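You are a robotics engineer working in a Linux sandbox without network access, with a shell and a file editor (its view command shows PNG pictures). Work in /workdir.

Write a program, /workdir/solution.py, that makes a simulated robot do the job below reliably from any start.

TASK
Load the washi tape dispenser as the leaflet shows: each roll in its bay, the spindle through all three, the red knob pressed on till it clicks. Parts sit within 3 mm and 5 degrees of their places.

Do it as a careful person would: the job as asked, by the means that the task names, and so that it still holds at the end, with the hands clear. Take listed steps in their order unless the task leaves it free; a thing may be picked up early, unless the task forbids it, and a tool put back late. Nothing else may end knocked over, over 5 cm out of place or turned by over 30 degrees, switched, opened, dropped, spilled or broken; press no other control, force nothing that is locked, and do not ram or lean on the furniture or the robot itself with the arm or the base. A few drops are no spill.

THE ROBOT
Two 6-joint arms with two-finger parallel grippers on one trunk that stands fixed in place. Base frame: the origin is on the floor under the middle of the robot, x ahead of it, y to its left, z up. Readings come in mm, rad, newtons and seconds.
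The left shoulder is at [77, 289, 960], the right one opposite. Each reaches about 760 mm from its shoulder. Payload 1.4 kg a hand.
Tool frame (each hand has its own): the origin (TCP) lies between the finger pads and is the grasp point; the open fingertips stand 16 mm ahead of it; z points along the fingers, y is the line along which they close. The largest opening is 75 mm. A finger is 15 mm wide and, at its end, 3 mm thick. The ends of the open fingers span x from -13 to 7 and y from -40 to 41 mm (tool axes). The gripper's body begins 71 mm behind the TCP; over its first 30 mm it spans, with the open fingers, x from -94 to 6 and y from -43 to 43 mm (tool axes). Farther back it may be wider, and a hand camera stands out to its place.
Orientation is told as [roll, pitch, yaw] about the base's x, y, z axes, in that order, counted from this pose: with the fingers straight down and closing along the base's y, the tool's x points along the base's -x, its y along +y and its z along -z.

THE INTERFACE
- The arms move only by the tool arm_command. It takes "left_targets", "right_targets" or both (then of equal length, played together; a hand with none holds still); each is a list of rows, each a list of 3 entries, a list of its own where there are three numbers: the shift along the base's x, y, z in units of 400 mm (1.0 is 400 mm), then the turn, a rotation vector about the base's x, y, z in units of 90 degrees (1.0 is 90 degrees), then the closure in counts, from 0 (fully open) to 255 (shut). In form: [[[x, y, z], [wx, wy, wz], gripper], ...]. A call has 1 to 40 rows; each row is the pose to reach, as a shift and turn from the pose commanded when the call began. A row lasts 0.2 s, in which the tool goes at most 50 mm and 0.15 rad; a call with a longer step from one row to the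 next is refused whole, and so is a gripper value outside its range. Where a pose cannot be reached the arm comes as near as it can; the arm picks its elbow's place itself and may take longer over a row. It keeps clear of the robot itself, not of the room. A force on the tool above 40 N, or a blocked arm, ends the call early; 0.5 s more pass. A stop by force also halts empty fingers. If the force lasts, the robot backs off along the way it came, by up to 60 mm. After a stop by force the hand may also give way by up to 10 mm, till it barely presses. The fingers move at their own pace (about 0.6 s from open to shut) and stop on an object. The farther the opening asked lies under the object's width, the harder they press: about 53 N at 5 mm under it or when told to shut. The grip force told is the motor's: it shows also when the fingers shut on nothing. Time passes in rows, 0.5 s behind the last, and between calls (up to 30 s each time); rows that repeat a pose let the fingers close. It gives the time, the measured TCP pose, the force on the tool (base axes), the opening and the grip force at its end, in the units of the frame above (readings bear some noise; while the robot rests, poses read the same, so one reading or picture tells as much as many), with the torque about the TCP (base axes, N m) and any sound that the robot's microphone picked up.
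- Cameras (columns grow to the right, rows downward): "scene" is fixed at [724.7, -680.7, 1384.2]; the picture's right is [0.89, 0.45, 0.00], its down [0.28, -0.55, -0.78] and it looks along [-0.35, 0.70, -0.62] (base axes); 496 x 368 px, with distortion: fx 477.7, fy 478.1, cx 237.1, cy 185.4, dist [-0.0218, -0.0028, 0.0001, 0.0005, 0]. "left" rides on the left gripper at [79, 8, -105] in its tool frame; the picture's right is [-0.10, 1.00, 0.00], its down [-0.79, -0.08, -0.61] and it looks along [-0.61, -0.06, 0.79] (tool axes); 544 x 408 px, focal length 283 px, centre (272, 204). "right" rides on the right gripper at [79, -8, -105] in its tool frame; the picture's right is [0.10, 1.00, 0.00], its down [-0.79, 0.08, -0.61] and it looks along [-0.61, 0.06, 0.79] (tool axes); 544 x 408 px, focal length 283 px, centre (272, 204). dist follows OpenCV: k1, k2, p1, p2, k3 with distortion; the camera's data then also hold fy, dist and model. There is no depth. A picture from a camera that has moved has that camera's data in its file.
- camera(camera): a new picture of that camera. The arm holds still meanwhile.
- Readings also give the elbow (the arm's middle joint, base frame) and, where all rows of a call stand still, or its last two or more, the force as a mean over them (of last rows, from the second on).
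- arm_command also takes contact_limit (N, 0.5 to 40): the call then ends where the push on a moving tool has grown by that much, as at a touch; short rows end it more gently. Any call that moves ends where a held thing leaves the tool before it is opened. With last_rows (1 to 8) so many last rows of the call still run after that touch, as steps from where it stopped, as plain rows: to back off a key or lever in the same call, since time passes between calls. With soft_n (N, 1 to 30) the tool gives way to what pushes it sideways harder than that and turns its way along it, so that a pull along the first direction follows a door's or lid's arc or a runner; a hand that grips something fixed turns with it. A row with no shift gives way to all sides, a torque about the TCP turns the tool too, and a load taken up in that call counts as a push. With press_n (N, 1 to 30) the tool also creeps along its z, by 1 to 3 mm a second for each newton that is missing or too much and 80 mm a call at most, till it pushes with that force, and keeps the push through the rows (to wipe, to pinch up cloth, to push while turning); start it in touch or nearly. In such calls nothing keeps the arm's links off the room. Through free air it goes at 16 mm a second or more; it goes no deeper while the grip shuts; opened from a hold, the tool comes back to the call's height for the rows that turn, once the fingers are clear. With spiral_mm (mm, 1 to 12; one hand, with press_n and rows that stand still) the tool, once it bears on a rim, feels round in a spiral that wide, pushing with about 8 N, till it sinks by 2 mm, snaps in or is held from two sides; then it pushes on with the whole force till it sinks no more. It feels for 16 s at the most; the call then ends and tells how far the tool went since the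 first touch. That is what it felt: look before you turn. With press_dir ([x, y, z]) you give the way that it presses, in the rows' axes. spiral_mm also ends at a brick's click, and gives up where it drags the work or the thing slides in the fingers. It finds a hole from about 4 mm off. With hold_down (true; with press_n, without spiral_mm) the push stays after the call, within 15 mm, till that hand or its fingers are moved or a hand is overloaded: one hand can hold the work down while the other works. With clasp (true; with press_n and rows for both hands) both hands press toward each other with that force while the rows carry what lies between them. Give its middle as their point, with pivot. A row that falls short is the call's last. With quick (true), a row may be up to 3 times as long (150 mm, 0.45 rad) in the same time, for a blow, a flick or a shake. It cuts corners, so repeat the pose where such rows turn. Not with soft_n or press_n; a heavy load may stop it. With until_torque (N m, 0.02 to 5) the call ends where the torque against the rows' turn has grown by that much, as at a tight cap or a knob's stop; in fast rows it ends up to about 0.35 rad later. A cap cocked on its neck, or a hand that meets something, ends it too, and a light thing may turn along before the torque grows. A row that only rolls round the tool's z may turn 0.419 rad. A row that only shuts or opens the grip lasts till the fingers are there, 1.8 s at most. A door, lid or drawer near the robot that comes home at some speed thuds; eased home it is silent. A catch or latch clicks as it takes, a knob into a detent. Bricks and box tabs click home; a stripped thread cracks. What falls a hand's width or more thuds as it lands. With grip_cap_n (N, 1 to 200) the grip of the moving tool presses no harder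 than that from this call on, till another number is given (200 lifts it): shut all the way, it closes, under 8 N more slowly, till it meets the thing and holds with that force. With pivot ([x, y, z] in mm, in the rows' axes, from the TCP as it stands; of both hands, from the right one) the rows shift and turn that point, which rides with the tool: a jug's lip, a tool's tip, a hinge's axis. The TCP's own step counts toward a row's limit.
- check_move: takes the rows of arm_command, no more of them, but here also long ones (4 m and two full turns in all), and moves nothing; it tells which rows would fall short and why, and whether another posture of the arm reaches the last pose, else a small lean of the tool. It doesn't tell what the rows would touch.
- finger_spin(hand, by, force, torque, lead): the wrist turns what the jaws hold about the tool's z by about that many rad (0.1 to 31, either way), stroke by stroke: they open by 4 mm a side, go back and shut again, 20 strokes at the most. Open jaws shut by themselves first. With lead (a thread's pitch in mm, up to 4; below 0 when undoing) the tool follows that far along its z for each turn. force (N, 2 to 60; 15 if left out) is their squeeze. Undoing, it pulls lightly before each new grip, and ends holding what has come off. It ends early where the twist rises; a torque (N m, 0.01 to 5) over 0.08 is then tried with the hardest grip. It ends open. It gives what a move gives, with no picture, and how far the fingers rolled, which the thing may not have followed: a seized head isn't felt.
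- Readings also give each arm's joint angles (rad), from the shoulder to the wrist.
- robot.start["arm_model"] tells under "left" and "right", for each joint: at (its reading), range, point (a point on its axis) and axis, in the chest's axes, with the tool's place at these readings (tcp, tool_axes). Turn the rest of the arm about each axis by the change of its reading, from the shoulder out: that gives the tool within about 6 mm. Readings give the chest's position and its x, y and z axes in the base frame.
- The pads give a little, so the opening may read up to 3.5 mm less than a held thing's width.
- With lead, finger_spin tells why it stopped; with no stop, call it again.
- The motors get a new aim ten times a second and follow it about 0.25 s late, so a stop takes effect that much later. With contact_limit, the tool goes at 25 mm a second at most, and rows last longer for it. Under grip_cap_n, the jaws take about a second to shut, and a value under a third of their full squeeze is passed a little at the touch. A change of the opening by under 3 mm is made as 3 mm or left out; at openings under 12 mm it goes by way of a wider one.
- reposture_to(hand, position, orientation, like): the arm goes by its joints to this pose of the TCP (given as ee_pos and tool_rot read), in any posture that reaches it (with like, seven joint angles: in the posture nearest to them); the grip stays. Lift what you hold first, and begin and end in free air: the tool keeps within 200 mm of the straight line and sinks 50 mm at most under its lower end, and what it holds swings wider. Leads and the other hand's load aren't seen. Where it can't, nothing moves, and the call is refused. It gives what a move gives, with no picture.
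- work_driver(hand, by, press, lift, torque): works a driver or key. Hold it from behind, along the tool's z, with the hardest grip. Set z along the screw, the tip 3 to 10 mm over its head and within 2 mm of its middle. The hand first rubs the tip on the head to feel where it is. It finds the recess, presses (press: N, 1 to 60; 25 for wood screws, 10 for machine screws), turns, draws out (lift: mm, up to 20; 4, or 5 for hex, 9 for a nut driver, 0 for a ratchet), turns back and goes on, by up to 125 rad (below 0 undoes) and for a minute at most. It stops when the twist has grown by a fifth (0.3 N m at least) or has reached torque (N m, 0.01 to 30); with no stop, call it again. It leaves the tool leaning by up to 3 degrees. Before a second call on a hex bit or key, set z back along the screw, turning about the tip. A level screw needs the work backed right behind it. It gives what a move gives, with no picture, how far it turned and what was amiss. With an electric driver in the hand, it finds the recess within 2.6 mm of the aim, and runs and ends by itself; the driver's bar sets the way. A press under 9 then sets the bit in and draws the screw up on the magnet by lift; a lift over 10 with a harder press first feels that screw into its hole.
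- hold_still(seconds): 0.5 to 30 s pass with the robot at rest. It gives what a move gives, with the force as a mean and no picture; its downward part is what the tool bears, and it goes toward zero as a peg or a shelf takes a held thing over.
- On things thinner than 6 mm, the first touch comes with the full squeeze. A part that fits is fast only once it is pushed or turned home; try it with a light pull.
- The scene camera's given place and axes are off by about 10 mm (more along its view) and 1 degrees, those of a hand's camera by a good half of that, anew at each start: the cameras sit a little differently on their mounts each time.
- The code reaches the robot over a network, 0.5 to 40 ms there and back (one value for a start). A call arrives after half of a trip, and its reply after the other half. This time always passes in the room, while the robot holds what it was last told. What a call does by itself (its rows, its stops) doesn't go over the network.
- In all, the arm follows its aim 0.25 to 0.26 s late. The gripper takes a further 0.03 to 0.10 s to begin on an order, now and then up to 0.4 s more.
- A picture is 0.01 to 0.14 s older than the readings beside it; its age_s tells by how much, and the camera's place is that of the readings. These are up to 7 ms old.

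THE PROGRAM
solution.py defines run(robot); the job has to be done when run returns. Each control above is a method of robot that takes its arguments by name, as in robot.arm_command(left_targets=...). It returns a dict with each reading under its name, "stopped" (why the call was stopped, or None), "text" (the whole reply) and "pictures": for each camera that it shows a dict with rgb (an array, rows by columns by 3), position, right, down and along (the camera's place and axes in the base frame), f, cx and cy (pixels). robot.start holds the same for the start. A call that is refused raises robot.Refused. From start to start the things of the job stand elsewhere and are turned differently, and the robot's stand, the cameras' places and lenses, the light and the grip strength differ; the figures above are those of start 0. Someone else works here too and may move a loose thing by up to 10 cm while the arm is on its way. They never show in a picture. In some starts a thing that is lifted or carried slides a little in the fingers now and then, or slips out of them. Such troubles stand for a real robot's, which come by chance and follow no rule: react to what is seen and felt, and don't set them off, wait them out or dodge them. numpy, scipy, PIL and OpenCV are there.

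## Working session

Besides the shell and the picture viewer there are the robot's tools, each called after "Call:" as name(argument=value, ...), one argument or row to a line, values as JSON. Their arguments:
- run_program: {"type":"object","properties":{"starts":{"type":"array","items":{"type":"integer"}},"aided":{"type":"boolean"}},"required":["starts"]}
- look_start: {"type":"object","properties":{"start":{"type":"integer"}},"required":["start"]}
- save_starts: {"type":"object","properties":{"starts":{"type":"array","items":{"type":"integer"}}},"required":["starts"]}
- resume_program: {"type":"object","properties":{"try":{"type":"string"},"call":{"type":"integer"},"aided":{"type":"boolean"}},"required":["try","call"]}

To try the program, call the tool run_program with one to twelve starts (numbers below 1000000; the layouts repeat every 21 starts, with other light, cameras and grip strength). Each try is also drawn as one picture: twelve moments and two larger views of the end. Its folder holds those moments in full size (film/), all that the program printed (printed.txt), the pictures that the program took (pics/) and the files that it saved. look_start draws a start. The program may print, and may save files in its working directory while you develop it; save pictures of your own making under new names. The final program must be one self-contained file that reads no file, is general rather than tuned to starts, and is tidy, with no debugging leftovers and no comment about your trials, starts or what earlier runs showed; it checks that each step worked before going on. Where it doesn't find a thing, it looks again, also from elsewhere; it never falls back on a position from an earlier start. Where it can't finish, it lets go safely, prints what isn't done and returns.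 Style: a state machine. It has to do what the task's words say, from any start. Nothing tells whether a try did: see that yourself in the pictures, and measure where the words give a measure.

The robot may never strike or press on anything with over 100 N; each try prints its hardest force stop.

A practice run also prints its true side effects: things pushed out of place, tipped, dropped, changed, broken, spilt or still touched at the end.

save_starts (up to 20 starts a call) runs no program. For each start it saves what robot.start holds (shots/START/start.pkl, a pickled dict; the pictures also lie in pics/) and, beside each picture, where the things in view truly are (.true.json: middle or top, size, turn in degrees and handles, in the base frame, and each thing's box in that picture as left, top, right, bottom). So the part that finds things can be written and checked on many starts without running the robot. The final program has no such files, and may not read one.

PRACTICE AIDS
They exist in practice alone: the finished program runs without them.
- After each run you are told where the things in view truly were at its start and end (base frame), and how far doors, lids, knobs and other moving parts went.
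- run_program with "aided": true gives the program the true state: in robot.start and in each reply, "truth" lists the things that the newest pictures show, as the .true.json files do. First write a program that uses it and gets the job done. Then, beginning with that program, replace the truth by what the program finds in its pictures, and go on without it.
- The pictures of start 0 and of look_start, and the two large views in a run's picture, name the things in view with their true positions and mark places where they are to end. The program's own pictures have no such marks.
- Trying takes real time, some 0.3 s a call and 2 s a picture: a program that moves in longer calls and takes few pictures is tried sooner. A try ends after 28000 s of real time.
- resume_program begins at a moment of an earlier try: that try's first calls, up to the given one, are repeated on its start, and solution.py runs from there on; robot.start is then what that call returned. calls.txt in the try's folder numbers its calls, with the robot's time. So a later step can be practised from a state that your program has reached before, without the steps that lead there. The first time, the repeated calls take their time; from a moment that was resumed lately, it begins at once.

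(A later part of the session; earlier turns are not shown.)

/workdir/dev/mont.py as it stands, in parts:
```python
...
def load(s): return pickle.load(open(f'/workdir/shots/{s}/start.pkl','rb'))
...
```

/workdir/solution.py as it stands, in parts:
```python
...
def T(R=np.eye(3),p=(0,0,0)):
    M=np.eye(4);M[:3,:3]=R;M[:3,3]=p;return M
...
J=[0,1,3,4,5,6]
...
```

```bash
mkdir -p /workdir/src; cd /workdir/src; cat > a_geom.py <<'E'
import cv2
import numpy as np
from scipy.spatial import ConvexHull
from scipy.spatial.transform import Rotation

DEG = np.pi / 180
HANDS = ("left", "right")
UP = np.array([0.0, 0.0, 1.0])
FINGERS_DOWN = np.diag([-1.0, 1.0, -1.0])


# ---------------------------------------------------------------- geometry

def unit(v):
    v = np.asarray(v, float)
    return v / np.linalg.norm(v)


def wrap(angle):
    return (angle + np.pi) % (2 * np.pi) - np.pi


def rot(vector):
    return cv2.Rodrigues(np.asarray(vector, float))[0]


def rotvec(R):
    return Rotation.from_matrix(R).as_rotvec()


def about(axis, angle):
    """Rotations about axis 0, 1 or 2; the angle may be an array."""
    angle = np.asarray(angle, float)
    i, j = (axis + 1) % 3, (axis + 2) % 3
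    R = np.zeros(angle.shape + (3, 3))
    R[..., axis, axis] = 1
    R[..., i, i] = R[..., j, j] = np.cos(angle)
    R[..., j, i] = np.sin(angle)
    R[..., i, j] = -R[..., j, i]
    return R


def pose(R=np.eye(3), p=(0, 0, 0)):
    R, p = np.asarray(R, float), np.asarray(p, float)
    M = np.zeros(np.broadcast_shapes(R.shape[:-2], p.shape[:-1]) + (4, 4))
    M[..., :3, :3], M[..., :3, 3], M[..., 3, 3] = R, p, 1
    return M


def shift(x, y, z):
    return pose(p=(x, y, z))


def inv(M):
    Rt = np.swapaxes(M[..., :3, :3], -1, -2)
    return pose(Rt, -(Rt @ M[..., :3, 3:])[..., 0])


def apply(M, points):
    return np.asarray(points, float) @ np.swapaxes(M[..., :3, :3], -1, -2) + M[..., None, :3, 3]


def twist(d):
    return pose(rot(d[3:]), d[:3])


def untwist(M):
    return np.r_[M[:3, 3], rotvec(M[:3, :3])]


def gap(A, B):
    """Distance and angle between two poses."""
    d = untwist(inv(A) @ B)
    return np.linalg.norm(d[:3]), np.linalg.norm(d[3:])


def heading(M):
    return np.arctan2(M[..., 1, 0], M[..., 0, 0])


def line(A, B, step, turn=0.1):
    """Poses on the straight way from A (left out) to B."""
    w, d = rotvec(B[:3, :3] @ A[:3, :3].T), B[:3, 3] - A[:3, 3]
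    n = max(1, int(np.ceil(max(np.linalg.norm(d) / step, np.linalg.norm(w) / turn))))
    return np.array([pose(rot(w * t) @ A[:3, :3], A[:3, 3] + d * t) for t in np.arange(1, n + 1) / n])


def hand_turn(azimuth, tilt, roll=0.0):
    """Tool rotation whose camera faces `azimuth`. A positive tilt lowers the camera's side of the
    hand, a negative one the far side; roll leans the hand about the level line along `azimuth`."""
    return about(2, azimuth) @ about(0, roll) @ about(1, -np.asarray(tilt, float)) @ FINGERS_DOWN
E
cat > b_arm.py <<'E'


# ---------------------------------------------------------------- arms

class Stopped(Exception):
    """A move ended early."""


class Arm:
    """Kinematics of one arm, its estimated errors and what its joints' friction has shown."""

    JOINTS = [0, 1, 3, 4, 5, 6]
    FRICTION = np.array([5, 15, 13, 10, 7, 7]) * 1e-3       # half the dead band, rad
    WORKSPACE = shift(500, 0, 750)

    def __init__(self, start, hand):
        model = start["arm_model"][hand]
        self.hand, self.side = hand, 1 if hand == "left" else -1
        chest = pose(np.array(start["chest axes"]).T, start["chest position"])
        point = apply(chest, np.array(model["point"])[self.JOINTS])
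        tcp = apply(chest, [model["tcp"]])[0]
        self.limits = np.array(model["range"])[self.JOINTS]
        at = np.array(model["at"])[self.JOINTS]
        self.base = np.r_[point[0, :2], point[1, 2]]
        plane = (point - self.base) @ about(2, -self.side * at[0])
        self.shoulder = plane[1, 0]
        self.upper = np.linalg.norm(plane[2] - plane[1])
        fore = (plane[3] - plane[2]) @ about(1, at[1] + at[2])
        self.fore, self.bend = np.hypot(fore[0], fore[2]), np.arctan2(fore[0], fore[2])
        along = about(1, at[1:4].sum() - np.pi)[:, 2]
        self.neck = (plane[3] - plane[4]) @ along
        wrist = point[3] - about(2, -self.side * at[0]) @ along * self.neck
        self.offset = np.array(model["tool_axes"]) @ chest[:3, :3].T @ (tcp - wrist)

        self.error = np.zeros(18)                           # joint zeros, base, tool
        self.slack = np.array([-self.FRICTION, self.FRICTION])   # command minus rest, going down and up
        self.closure = 0
        self.read(start)
        self.aim = self.q.copy()

    def read(self, reply):
        h = self.hand
        R = Rotation.from_euler("xyz", reply[h + "_tool_rot"]).as_matrix() @ FINGERS_DOWN
        self.reading = pose(R, reply[h + "_ee_pos"])
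        self.q = self.motor_joints(self.reading)
        self.width = reply[h + "_gripper_width"]
        self.force = np.array(reply[h + "_wrist_force"])

    def links(self, q):
        """Elbow, end of the forearm, wrist and tool pose at these joint angles."""
        q = np.asarray(q)
        yaw, pitch = about(2, -self.side * q[..., 0]), q[..., 1:4].sum(-1) - np.pi

        def leaning(angle):
            return (yaw @ about(1, angle))[..., 2]
        elbow = self.base + yaw[..., 0] * self.shoulder + leaning(q[..., 1]) * self.upper
        end = elbow + leaning(q[..., 1] + q[..., 2] + self.bend) * self.fore
        wrist = end - leaning(pitch) * self.neck
        R = (yaw @ about(1, pitch) @ about(0, self.side * (q[..., 4] - np.pi / 2))
             @ about(2, self.side * q[..., 5]) @ FINGERS_DOWN)
        return elbow, end, wrist, pose(R, wrist + R @ self.offset)

    def motor_pose(self, q):
        return self.links(q)[3]

    def motor_joints(self, M):
        """Joint angles for tool poses as the motors tell them; beyond reach the elbow is out of range."""
        wrist = M[..., :3, 3] - M[..., :3, :3] @ self.offset - self.base
        yaw = np.arctan2(wrist[..., 1], wrist[..., 0])
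        R = about(2, -yaw) @ M[..., :3, :3] @ FINGERS_DOWN
        pitch = np.arctan2(R[..., 0, 2], R[..., 2, 2])
        x = np.hypot(wrist[..., 0], wrist[..., 1]) - self.shoulder + self.neck * np.sin(pitch)
        z = wrist[..., 2] + self.neck * np.cos(pitch)
        c = (x * x + z * z - self.upper ** 2 - self.fore ** 2) / (2 * self.upper * self.fore)
        knee = np.arccos(np.clip(c, -1, 1))
        q2 = np.arctan2(x, z) - np.arctan2(self.fore * np.sin(knee), self.upper + self.fore * np.cos(knee))
        q3 = knee - self.bend - np.maximum(c - 1, 0)
        q5 = np.pi / 2 - self.side * np.arcsin(np.clip(R[..., 1, 2], -1, 1))
        q6 = self.side * np.arctan2(R[..., 1, 0], R[..., 1, 1])
        return np.stack([-self.side * yaw, q2, q3, wrap(pitch + np.pi - q2 - q3), q5, q6], -1)

    def frames(self, error):
        return self.WORKSPACE @ twist(error[6:12]) @ inv(self.WORKSPACE), twist(error[12:])

    def tool(self, q=None, error=None):
        """Where the hand truly is at these motor angles."""
        error = self.error if error is None else error
        base, tip = self.frames(error)
        return base @ self.motor_pose((self.q if q is None else q) + error[:6]) @ tip

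    def joints(self, M):
        base, tip = self.frames(self.error)
        return self.motor_joints(inv(base) @ M @ inv(tip)) - self.error[:6]

    def room(self, q):
        """How far the joints keep from their limits and from the outstretched arm, in rad."""
        low = np.maximum(self.limits[:, 0], [-9, -9, 0.55, -9, 0.3, -9])
        high = np.minimum(self.limits[:, 1], [9, 9, 9, 9, np.pi - 0.3, 9])
        return np.minimum(q - low, high - q).min(-1)

    def jacobian(self, q):
        M = self.motor_pose(q)
        moved = self.motor_pose(q + 1e-5 * np.eye(6))
        return np.c_[moved[:, :3, 3] - M[:3, 3], rotvec(moved[:, :3, :3] @ M[:3, :3].T)].T / 1e-5

    def aims(self, path):
        """Commands that make the joints follow the path: each leads its joint by the dead band."""
        lead, at, out = self.aim - self.q, self.q, []
        for q in path:
            moves = np.abs(q - at) > 4e-4
            lead = np.where(moves, np.where(q > at, self.slack[1], self.slack[0]), lead)
            at = np.where(moves, q, at)
            out.append(at + lead)
        return out

    def learn(self, before, last_step):
        """Note where the joints that have just moved came to rest behind their command."""
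        for j in np.flatnonzero((np.abs(last_step) > 4e-4) & ((self.q - before) * np.sign(last_step) > -1)):
            way = int(last_step[j] > 0)
            self.slack[way, j] += 0.7 * (self.aim[j] - self.q[j] - self.slack[way, j])


class Body:
    """Moves the arms by their joints."""

    def __init__(self, robot):
        self.robot = robot
        self.arms = {h: Arm(robot.start, h) for h in HANDS}
        self.reply = robot.start

    def take(self, reply):
        self.reply = reply
        for arm in self.arms.values():
            arm.read(reply)

    def send(self, aims, **options):
        """Play joint commands, given for one arm or both."""
        count = max(len(a) for a in aims.values())
        aims = {arm: np.array([arm.aim, *a, *[a[-1]] * (count - len(a))]) for arm, a in aims.items()}
        steps = np.zeros(count)
        for arm, a in aims.items():
            M = arm.motor_pose(a)
            steps = np.maximum(steps, [max(d / 45, w / 0.135) for d, w in map(gap, M[:-1], M[1:])])
        times = np.concatenate([i + np.arange(1, n + 1) / n for i, n in enumerate(steps.astype(int) + 1)])
        for first in range(0, len(times), 40):
            rows, ends = {}, {}
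            for arm, a in aims.items():
                q = np.array([np.interp(times[first:first + 40], np.arange(count + 1), c) for c in a.T]).T
                M, now = arm.motor_pose(q), arm.motor_pose(arm.aim)
                shifts, turns = (M[:, :3, 3] - now[:3, 3]) / 400, rotvec(M[:, :3, :3] @ now[:3, :3].T) / (np.pi / 2)
                rows[arm.hand + "_targets"] = [[s, w, arm.closure] for s, w in zip(shifts.tolist(), turns.tolist())]
                ends[arm] = q[-1]
            self.take(self.robot.arm_command(**rows, **options))
            for arm, q in ends.items():
                arm.aim = arm.q.copy() if self.reply["stopped"] else q
            if self.reply["stopped"]:
                raise Stopped(self.reply["stopped"])
E
cat > ../dev/rec.py <<'E'


class _Rec:
    def __init__(s,robot):
        import pickle
        s._r=robot;s.start=robot.start;s.Refused=robot.Refused;s._f=open('rec.pkl','wb');s._p=pickle;s._put('start',{},robot.start)
    def _put(s,n,k,r): s._p.dump((n,k,r),s._f);s._f.flush()
    def __getattr__(s,n):
        def call(**k):
            try: r=getattr(s._r,n)(**k)
            except s.Refused as e: s._put(n,k,('refused',str(e)));raise
            s._put(n,k,r);return r
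        return call
_run=run
def run(robot): _run(_Rec(robot))
E
cat > ../dev/t1.py <<'E'
def run(robot):
    np.set_printoptions(precision=1,suppress=True,linewidth=200)
    b=Body(robot);rng=np.random.default_rng(0)
    a=b.arms['left'];r=b.arms['right']
    b.send({r:[r.joints(pose(hand_turn(0,0),[280,-330,1000]))]})
    def go(q,n=1,dw=0):
        q0=a.q.copy();path=[q0+(q-q0)*t for t in np.arange(1,n+1)/n]
        A=a.aims(path);b.send({a:A+[A[-1]]*dw})
        return q0
    G=pose(hand_turn(-45*DEG,57*DEG),[480,0,880])
    q=a.joints(G);go(q,20)
    print('err',(a.q-q)*1e3,a.tool()[:3,3]-G[:3,3])
    for i in range(4):
        q0=a.q.copy();b.take(robot.hold_still(seconds=2));print('creep',(a.q-q0)*1e3)
    for i in range(30):
        d=rng.normal(size=3)*[1,3,8][i%3];q=a.joints(shift(*d)@G)
        q0=go(q,1+(i%3==2)*2,i//15*2)
        print('want',(q-q0)*1e3,'got',(a.q-q0)*1e3,'lead',(a.aim-a.q)*1e3,a.tool()[:3,3]-G[:3,3]-d)
    b.send({a:[a.q+a.slack.mean(0)]})
    for i in range(2):
        q0=a.q.copy();b.take(robot.hold_still(seconds=2));print('creep',(a.q-q0)*1e3)
    for az,tilt,roll in[(-30,45,0),(-30,0,40),(-30,0,-30),(60,30,0)]:
        G=pose(hand_turn(az*DEG,tilt*DEG,roll*DEG),[440,80,860]);go(a.joints(G),15)
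        a.closure=255;b.send({a:[a.aim]})
        G[2,3]=765;go(a.joints(G),10);print('room',a.room(a.joints(G)))
        try:
          for z in range(755,670,-12):
            G[2,3]=z;b.send({a:[a.joints(G)]*2});J=a.jacobian(a.q);J[:3]/=1000
            tq=J.T@np.r_[a.force,b.reply['left_wrist_torque']]
            print('z',z,a.tool()[:3,3],'F',a.force,'dq',(a.aim-a.q)*1e3,'tq',np.round(tq*10),'K',-tq/(a.aim-a.q))
            if np.linalg.norm(a.force)>25: break
        except Stopped as e: print(e)
        G[2,3]=860;b.send({a:list(a.joints(line(a.motor_pose(a.aim),G,15)))})
E
cd /workdir; cat src/a_geom.py src/b_arm.py dev/t1.py dev/rec.py > solution.py; python3 - <<'E'
import pickle,numpy as np
np.set_printoptions(precision=2,suppress=True,linewidth=200)
exec(open('/workdir/src/a_geom.py').read()+open('/workdir/src/b_arm.py').read())
for s in (0,5,30):
  st=pickle.load(open(f'/workdir/shots/{s}/start.pkl','rb'))
  for h in HANDS:
    a=Arm(st,h);print(a.base,a.shoulder,a.upper,a.fore,a.bend,a.neck,a.offset,(a.q-np.array(st[h+'_joint angles'])[a.JOINTS])*1e3,gap(a.tool(),a.reading))
print({(tuple(pickle.load(open(f'/workdir/shots/{s}/start.pkl','rb'))['chest position'])) for s in range(40)})
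E
```

```text
[ 59.96 299.89 959.9 ] 19.97198023205264 264.0541426960841 252.25910882385378 -0.23983629679098792 73.97711586762631 [ 44.01   0.02 166.25] [ 0.52  0.39 -1.71 -0.15 -0.56  0.54] (np.float64(1.3406493525361332e-13), np.float64(5.300345727965279e-16))
[  59.84 -300.11  959.9 ] 20.017236250640746 263.98325745968054 252.25181624293256 -0.24024321776497892 74.01324193968314 [ 43.98  -0.05 166.28] [ 0.32  0.95 -0.57  1.33 -1.13  0.33] (np.float64(1.2710574864626038e-13), np.float64(6.179278152326355e-16))
[ 60.16 299.79 960.1 ] 19.99693134473092 263.9949055959392 252.24379555139612 -0.2401163456984262 74.0173521252305 [ 44.05  -0.03 166.26] [ 0.16 -1.84  2.38 -1.62 -1.48 -1.83] (np.float64(2.5421149729252077e-13), np.float64(6.281572999531378e-16))
[  60.04 -300.21  960.1 ] 19.96994883850414 264.0268738744433 252.23228653115493 -0.24026092304339902 74.02915378932032 [ 43.95  -0.02 166.31] [ 1.05  0.1   0.94 -1.08  0.78  0.06] (np.float64(3.979039320256561e-13), np.float64(6.543107191136318e-16))
[ 59.8 300.  960. ] 19.996888485998525 263.9935794673803 252.27091376738787 -0.24016642950142478 74.00065883619455 [ 44.05  -0.04 166.31] [ 1.    0.63  0.05 -0.17 -0.59  0.97] (np.float64(1.6077746776921858e-13), np.float64(4.822229794264036e-16))
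[  59.8 -300.   960. ] 19.994469698040504 263.9800371240219 252.22357130513797 -0.24049392127556574 74.0246358285857 [ 43.95  -0.04 166.34] [-0.33  0.72 -0.96 -0.16  0.48 -0.32] (np.float64(1.3923737144427707e-13), np.float64(4.779422872018346e-16))
{(-0.1, -0.1, 959.9), (0.0, 0.0, 960.2), (0.1, -0.1, 959.9), (-0.2, -0.0, 960.0), (0.0, 0.0, 959.8), (0.1, -0.0, 960.0), (0.0, 0.1, 960.0), (-0.0, 0.3, 959.9), (0.0, -0.3, 959.9), (0.1, -0.0, 960.1), (-0.1, 0.0, 960.1), (-0.1, -0.0, 960.0), (0.2, 0.3, 960.2), (-0.2, -0.0, 959.8), (0.0, 0.1, 959.8), (0.2, 0.1, 960.0), (0.1, 0.1, 960.1), (-0.2, -0.2, 960.1), (0.1, -0.2, 960.1), (-0.1, -0.2, 960.0), (-0.1, 0.1, 960.2), (0.2, 0.1, 960.2), (0.0, 0.2, 960.0), (0.1, 0.1, 959.9), (-0.0, 0.2, 960.2), (-0.1, -0.2, 959.9), (-0.0, -0.1, 960.2), (-0.1, -0.1, 960.0), (0.1, 0.2, 960.1), (0.2, -0.1, 960.0), (-0.0, -0.1, 959.9), (0.1, -0.1, 960.2), (-0.0, 0.0, 960.1), (-0.1, 0.2, 959.9)}
```

```bash
cd /workdir; ls; ls src dev; cat src/a_geom.py; cat src/b_arm.py
```

```text
dev
pics
runs
shots
solution.py
src
start0
v
dev:
ba0.py
base.py
c1.pkl
c1.py
c2.py
c2_005_start1.pkl
c2_005_start4.pkl
c3.py
c4.py
c5.py
c6.pkl
c6.py
ex1.py
ex2.py
ex3.py
k1.py
models.py
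mont.py
o1
o2
rec.py
show.py
t1.py
vis.py

src:
a_geom.py
b_arm.py
import cv2
import numpy as np
from scipy.spatial import ConvexHull
from scipy.spatial.transform import Rotation

DEG = np.pi / 180
HANDS = ("left", "right")
UP = np.array([0.0, 0.0, 1.0])
FINGERS_DOWN = np.diag([-1.0, 1.0, -1.0])


# ---------------------------------------------------------------- geometry

def unit(v):
    v = np.asarray(v, float)
    return v / np.linalg.norm(v)


def wrap(angle):
    return (angle + np.pi) % (2 * np.pi) - np.pi


def rot(vector):
    return cv2.Rodrigues(np.asarray(vector, float))[0]


def rotvec(R):
    return Rotation.from_matrix(R).as_rotvec()


def about(axis, angle):
    """Rotations about axis 0, 1 or 2; the angle may be an array."""
    angle = np.asarray(angle, float)
    i, j = (axis + 1) % 3, (axis + 2) % 3
    R = np.zeros(angle.shape + (3, 3))
    R[..., axis, axis] = 1
    R[..., i, i] = R[..., j, j] = np.cos(angle)
    R[..., j, i] = np.sin(angle)
    R[..., i, j] = -R[..., j, i]
    return R


def pose(R=np.eye(3), p=(0, 0, 0)):
    R, p = np.asarray(R, float), np.asarray(p, float)
    M = np.zeros(np.broadcast_shapes(R.shape[:-2], p.shape[:-1]) + (4, 4))
    M[..., :3, :3], M[..., :3, 3], M[..., 3, 3] = R, p, 1
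    return M


def shift(x, y, z):
    return pose(p=(x, y, z))


def inv(M):
    Rt = np.swapaxes(M[..., :3, :3], -1, -2)
    return pose(Rt, -(Rt @ M[..., :3, 3:])[..., 0])


def apply(M, points):
    return np.asarray(points, float) @ np.swapaxes(M[..., :3, :3], -1, -2) + M[..., None, :3, 3]


def twist(d):
    return pose(rot(d[3:]), d[:3])


def untwist(M):
    return np.r_[M[:3, 3], rotvec(M[:3, :3])]


def gap(A, B):
    """Distance and angle between two poses."""
    d = untwist(inv(A) @ B)
    return np.linalg.norm(d[:3]), np.linalg.norm(d[3:])


def heading(M):
    return np.arctan2(M[..., 1, 0], M[..., 0, 0])


def line(A, B, step, turn=0.1):
    """Poses on the straight way from A (left out) to B."""
    w, d = rotvec(B[:3, :3] @ A[:3, :3].T), B[:3, 3] - A[:3, 3]
    n = max(1, int(np.ceil(max(np.linalg.norm(d) / step, np.linalg.norm(w) / turn))))
    return np.array([pose(rot(w * t) @ A[:3, :3], A[:3, 3] + d * t) for t in np.arange(1, n + 1) / n])


def hand_turn(azimuth, tilt, roll=0.0):
    """Tool rotation whose camera faces `azimuth`. A positive tilt lowers the camera's side of the
    hand, a negative one the far side; roll leans the hand about the level line along `azimuth`."""
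    return about(2, azimuth) @ about(0, roll) @ about(1, -np.asarray(tilt, float)) @ FINGERS_DOWN


# ---------------------------------------------------------------- arms

class Stopped(Exception):
    """A move ended early."""


class Arm:
    """Kinematics of one arm, its estimated errors and what its joints' friction has shown."""

    JOINTS = [0, 1, 3, 4, 5, 6]
    FRICTION = np.array([5, 15, 13, 10, 7, 7]) * 1e-3       # half the dead band, rad
    WORKSPACE = shift(500, 0, 750)

    def __init__(self, start, hand):
        model = start["arm_model"][hand]
        self.hand, self.side = hand, 1 if hand == "left" else -1
        chest = pose(np.array(start["chest axes"]).T, start["chest position"])
        point = apply(chest, np.array(model["point"])[self.JOINTS])
        tcp = apply(chest, [model["tcp"]])[0]
        self.limits = np.array(model["range"])[self.JOINTS]
        at = np.array(model["at"])[self.JOINTS]
        self.base = np.r_[point[0, :2], point[1, 2]]
        plane = (point - self.base) @ about(2, -self.side * at[0])
        self.shoulder = plane[1, 0]
        self.upper = np.linalg.norm(plane[2] - plane[1])
        fore = (plane[3] - plane[2]) @ about(1, at[1] + at[2])
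        self.fore, self.bend = np.hypot(fore[0], fore[2]), np.arctan2(fore[0], fore[2])
        along = about(1, at[1:4].sum() - np.pi)[:, 2]
        self.neck = (plane[3] - plane[4]) @ along
        wrist = point[3] - about(2, -self.side * at[0]) @ along * self.neck
        self.offset = np.array(model["tool_axes"]) @ chest[:3, :3].T @ (tcp - wrist)

        self.error = np.zeros(18)                           # joint zeros, base, tool
        self.slack = np.array([-self.FRICTION, self.FRICTION])   # command minus rest, going down and up
        self.closure = 0
        self.read(start)
        self.aim = self.q.copy()

    def read(self, reply):
        h = self.hand
        R = Rotation.from_euler("xyz", reply[h + "_tool_rot"]).as_matrix() @ FINGERS_DOWN
        self.reading = pose(R, reply[h + "_ee_pos"])
        self.q = self.motor_joints(self.reading)
        self.width = reply[h + "_gripper_width"]
        self.force = np.array(reply[h + "_wrist_force"])

    def links(self, q):
        """Elbow, end of the forearm, wrist and tool pose at these joint angles."""
        q = np.asarray(q)
        yaw, pitch = about(2, -self.side * q[..., 0]), q[..., 1:4].sum(-1) - np.pi

        def leaning(angle):
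            return (yaw @ about(1, angle))[..., 2]
        elbow = self.base + yaw[..., 0] * self.shoulder + leaning(q[..., 1]) * self.upper
        end = elbow + leaning(q[..., 1] + q[..., 2] + self.bend) * self.fore
        wrist = end - leaning(pitch) * self.neck
        R = (yaw @ about(1, pitch) @ about(0, self.side * (q[..., 4] - np.pi / 2))
             @ about(2, self.side * q[..., 5]) @ FINGERS_DOWN)
        return elbow, end, wrist, pose(R, wrist + R @ self.offset)

    def motor_pose(self, q):
        return self.links(q)[3]

    def motor_joints(self, M):
        """Joint angles for tool poses as the motors tell them; beyond reach the elbow is out of range."""
        wrist = M[..., :3, 3] - M[..., :3, :3] @ self.offset - self.base
        yaw = np.arctan2(wrist[..., 1], wrist[..., 0])
        R = about(2, -yaw) @ M[..., :3, :3] @ FINGERS_DOWN
        pitch = np.arctan2(R[..., 0, 2], R[..., 2, 2])
        x = np.hypot(wrist[..., 0], wrist[..., 1]) - self.shoulder + self.neck * np.sin(pitch)
        z = wrist[..., 2] + self.neck * np.cos(pitch)
        c = (x * x + z * z - self.upper ** 2 - self.fore ** 2) / (2 * self.upper * self.fore)
        knee = np.arccos(np.clip(c, -1, 1))
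        q2 = np.arctan2(x, z) - np.arctan2(self.fore * np.sin(knee), self.upper + self.fore * np.cos(knee))
        q3 = knee - self.bend - np.maximum(c - 1, 0)
        q5 = np.pi / 2 - self.side * np.arcsin(np.clip(R[..., 1, 2], -1, 1))
        q6 = self.side * np.arctan2(R[..., 1, 0], R[..., 1, 1])
        return np.stack([-self.side * yaw, q2, q3, wrap(pitch + np.pi - q2 - q3), q5, q6], -1)

    def frames(self, error):
        return self.WORKSPACE @ twist(error[6:12]) @ inv(self.WORKSPACE), twist(error[12:])

    def tool(self, q=None, error=None):
        """Where the hand truly is at these motor angles."""
        error = self.error if error is None else error
        base, tip = self.frames(error)
        return base @ self.motor_pose((self.q if q is None else q) + error[:6]) @ tip

    def joints(self, M):
        base, tip = self.frames(self.error)
        return self.motor_joints(inv(base) @ M @ inv(tip)) - self.error[:6]

    def room(self, q):
        """How far the joints keep from their limits and from the outstretched arm, in rad."""
        low = np.maximum(self.limits[:, 0], [-9, -9, 0.55, -9, 0.3, -9])
        high = np.minimum(self.limits[:, 1], [9, 9, 9, 9, np.pi - 0.3, 9])
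        return np.minimum(q - low, high - q).min(-1)

    def jacobian(self, q):
        M = self.motor_pose(q)
        moved = self.motor_pose(q + 1e-5 * np.eye(6))
        return np.c_[moved[:, :3, 3] - M[:3, 3], rotvec(moved[:, :3, :3] @ M[:3, :3].T)].T / 1e-5

    def aims(self, path):
        """Commands that make the joints follow the path: each leads its joint by the dead band."""
        lead, at, out = self.aim - self.q, self.q, []
        for q in path:
            moves = np.abs(q - at) > 4e-4
            lead = np.where(moves, np.where(q > at, self.slack[1], self.slack[0]), lead)
            at = np.where(moves, q, at)
            out.append(at + lead)
        return out

    def learn(self, before, last_step):
        """Note where the joints that have just moved came to rest behind their command."""
        for j in np.flatnonzero((np.abs(last_step) > 4e-4) & ((self.q - before) * np.sign(last_step) > -1)):
            way = int(last_step[j] > 0)
            self.slack[way, j] += 0.7 * (self.aim[j] - self.q[j] - self.slack[way, j])


class Body:
    """Moves the arms by their joints."""

    def __init__(self, robot):
        self.robot = robot
        self.arms = {h: Arm(robot.start, h) for h in HANDS}
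        self.reply = robot.start

    def take(self, reply):
        self.reply = reply
        for arm in self.arms.values():
            arm.read(reply)

    def send(self, aims, **options):
        """Play joint commands, given for one arm or both."""
        count = max(len(a) for a in aims.values())
        aims = {arm: np.array([arm.aim, *a, *[a[-1]] * (count - len(a))]) for arm, a in aims.items()}
        steps = np.zeros(count)
        for arm, a in aims.items():
            M = arm.motor_pose(a)
            steps = np.maximum(steps, [max(d / 45, w / 0.135) for d, w in map(gap, M[:-1], M[1:])])
        times = np.concatenate([i + np.arange(1, n + 1) / n for i, n in enumerate(steps.astype(int) + 1)])
        for first in range(0, len(times), 40):
            rows, ends = {}, {}
            for arm, a in aims.items():
                q = np.array([np.interp(times[first:first + 40], np.arange(count + 1), c) for c in a.T]).T
                M, now = arm.motor_pose(q), arm.motor_pose(arm.aim)
                shifts, turns = (M[:, :3, 3] - now[:3, 3]) / 400, rotvec(M[:, :3, :3] @ now[:3, :3].T) / (np.pi / 2)
                rows[arm.hand + "_targets"] = [[s, w, arm.closure] for s, w in zip(shifts.tolist(), turns.tolist())]
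                ends[arm] = q[-1]
            self.take(self.robot.arm_command(**rows, **options))
            for arm, q in ends.items():
                arm.aim = arm.q.copy() if self.reply["stopped"] else q
            if self.reply["stopped"]:
                raise Stopped(self.reply["stopped"])
```

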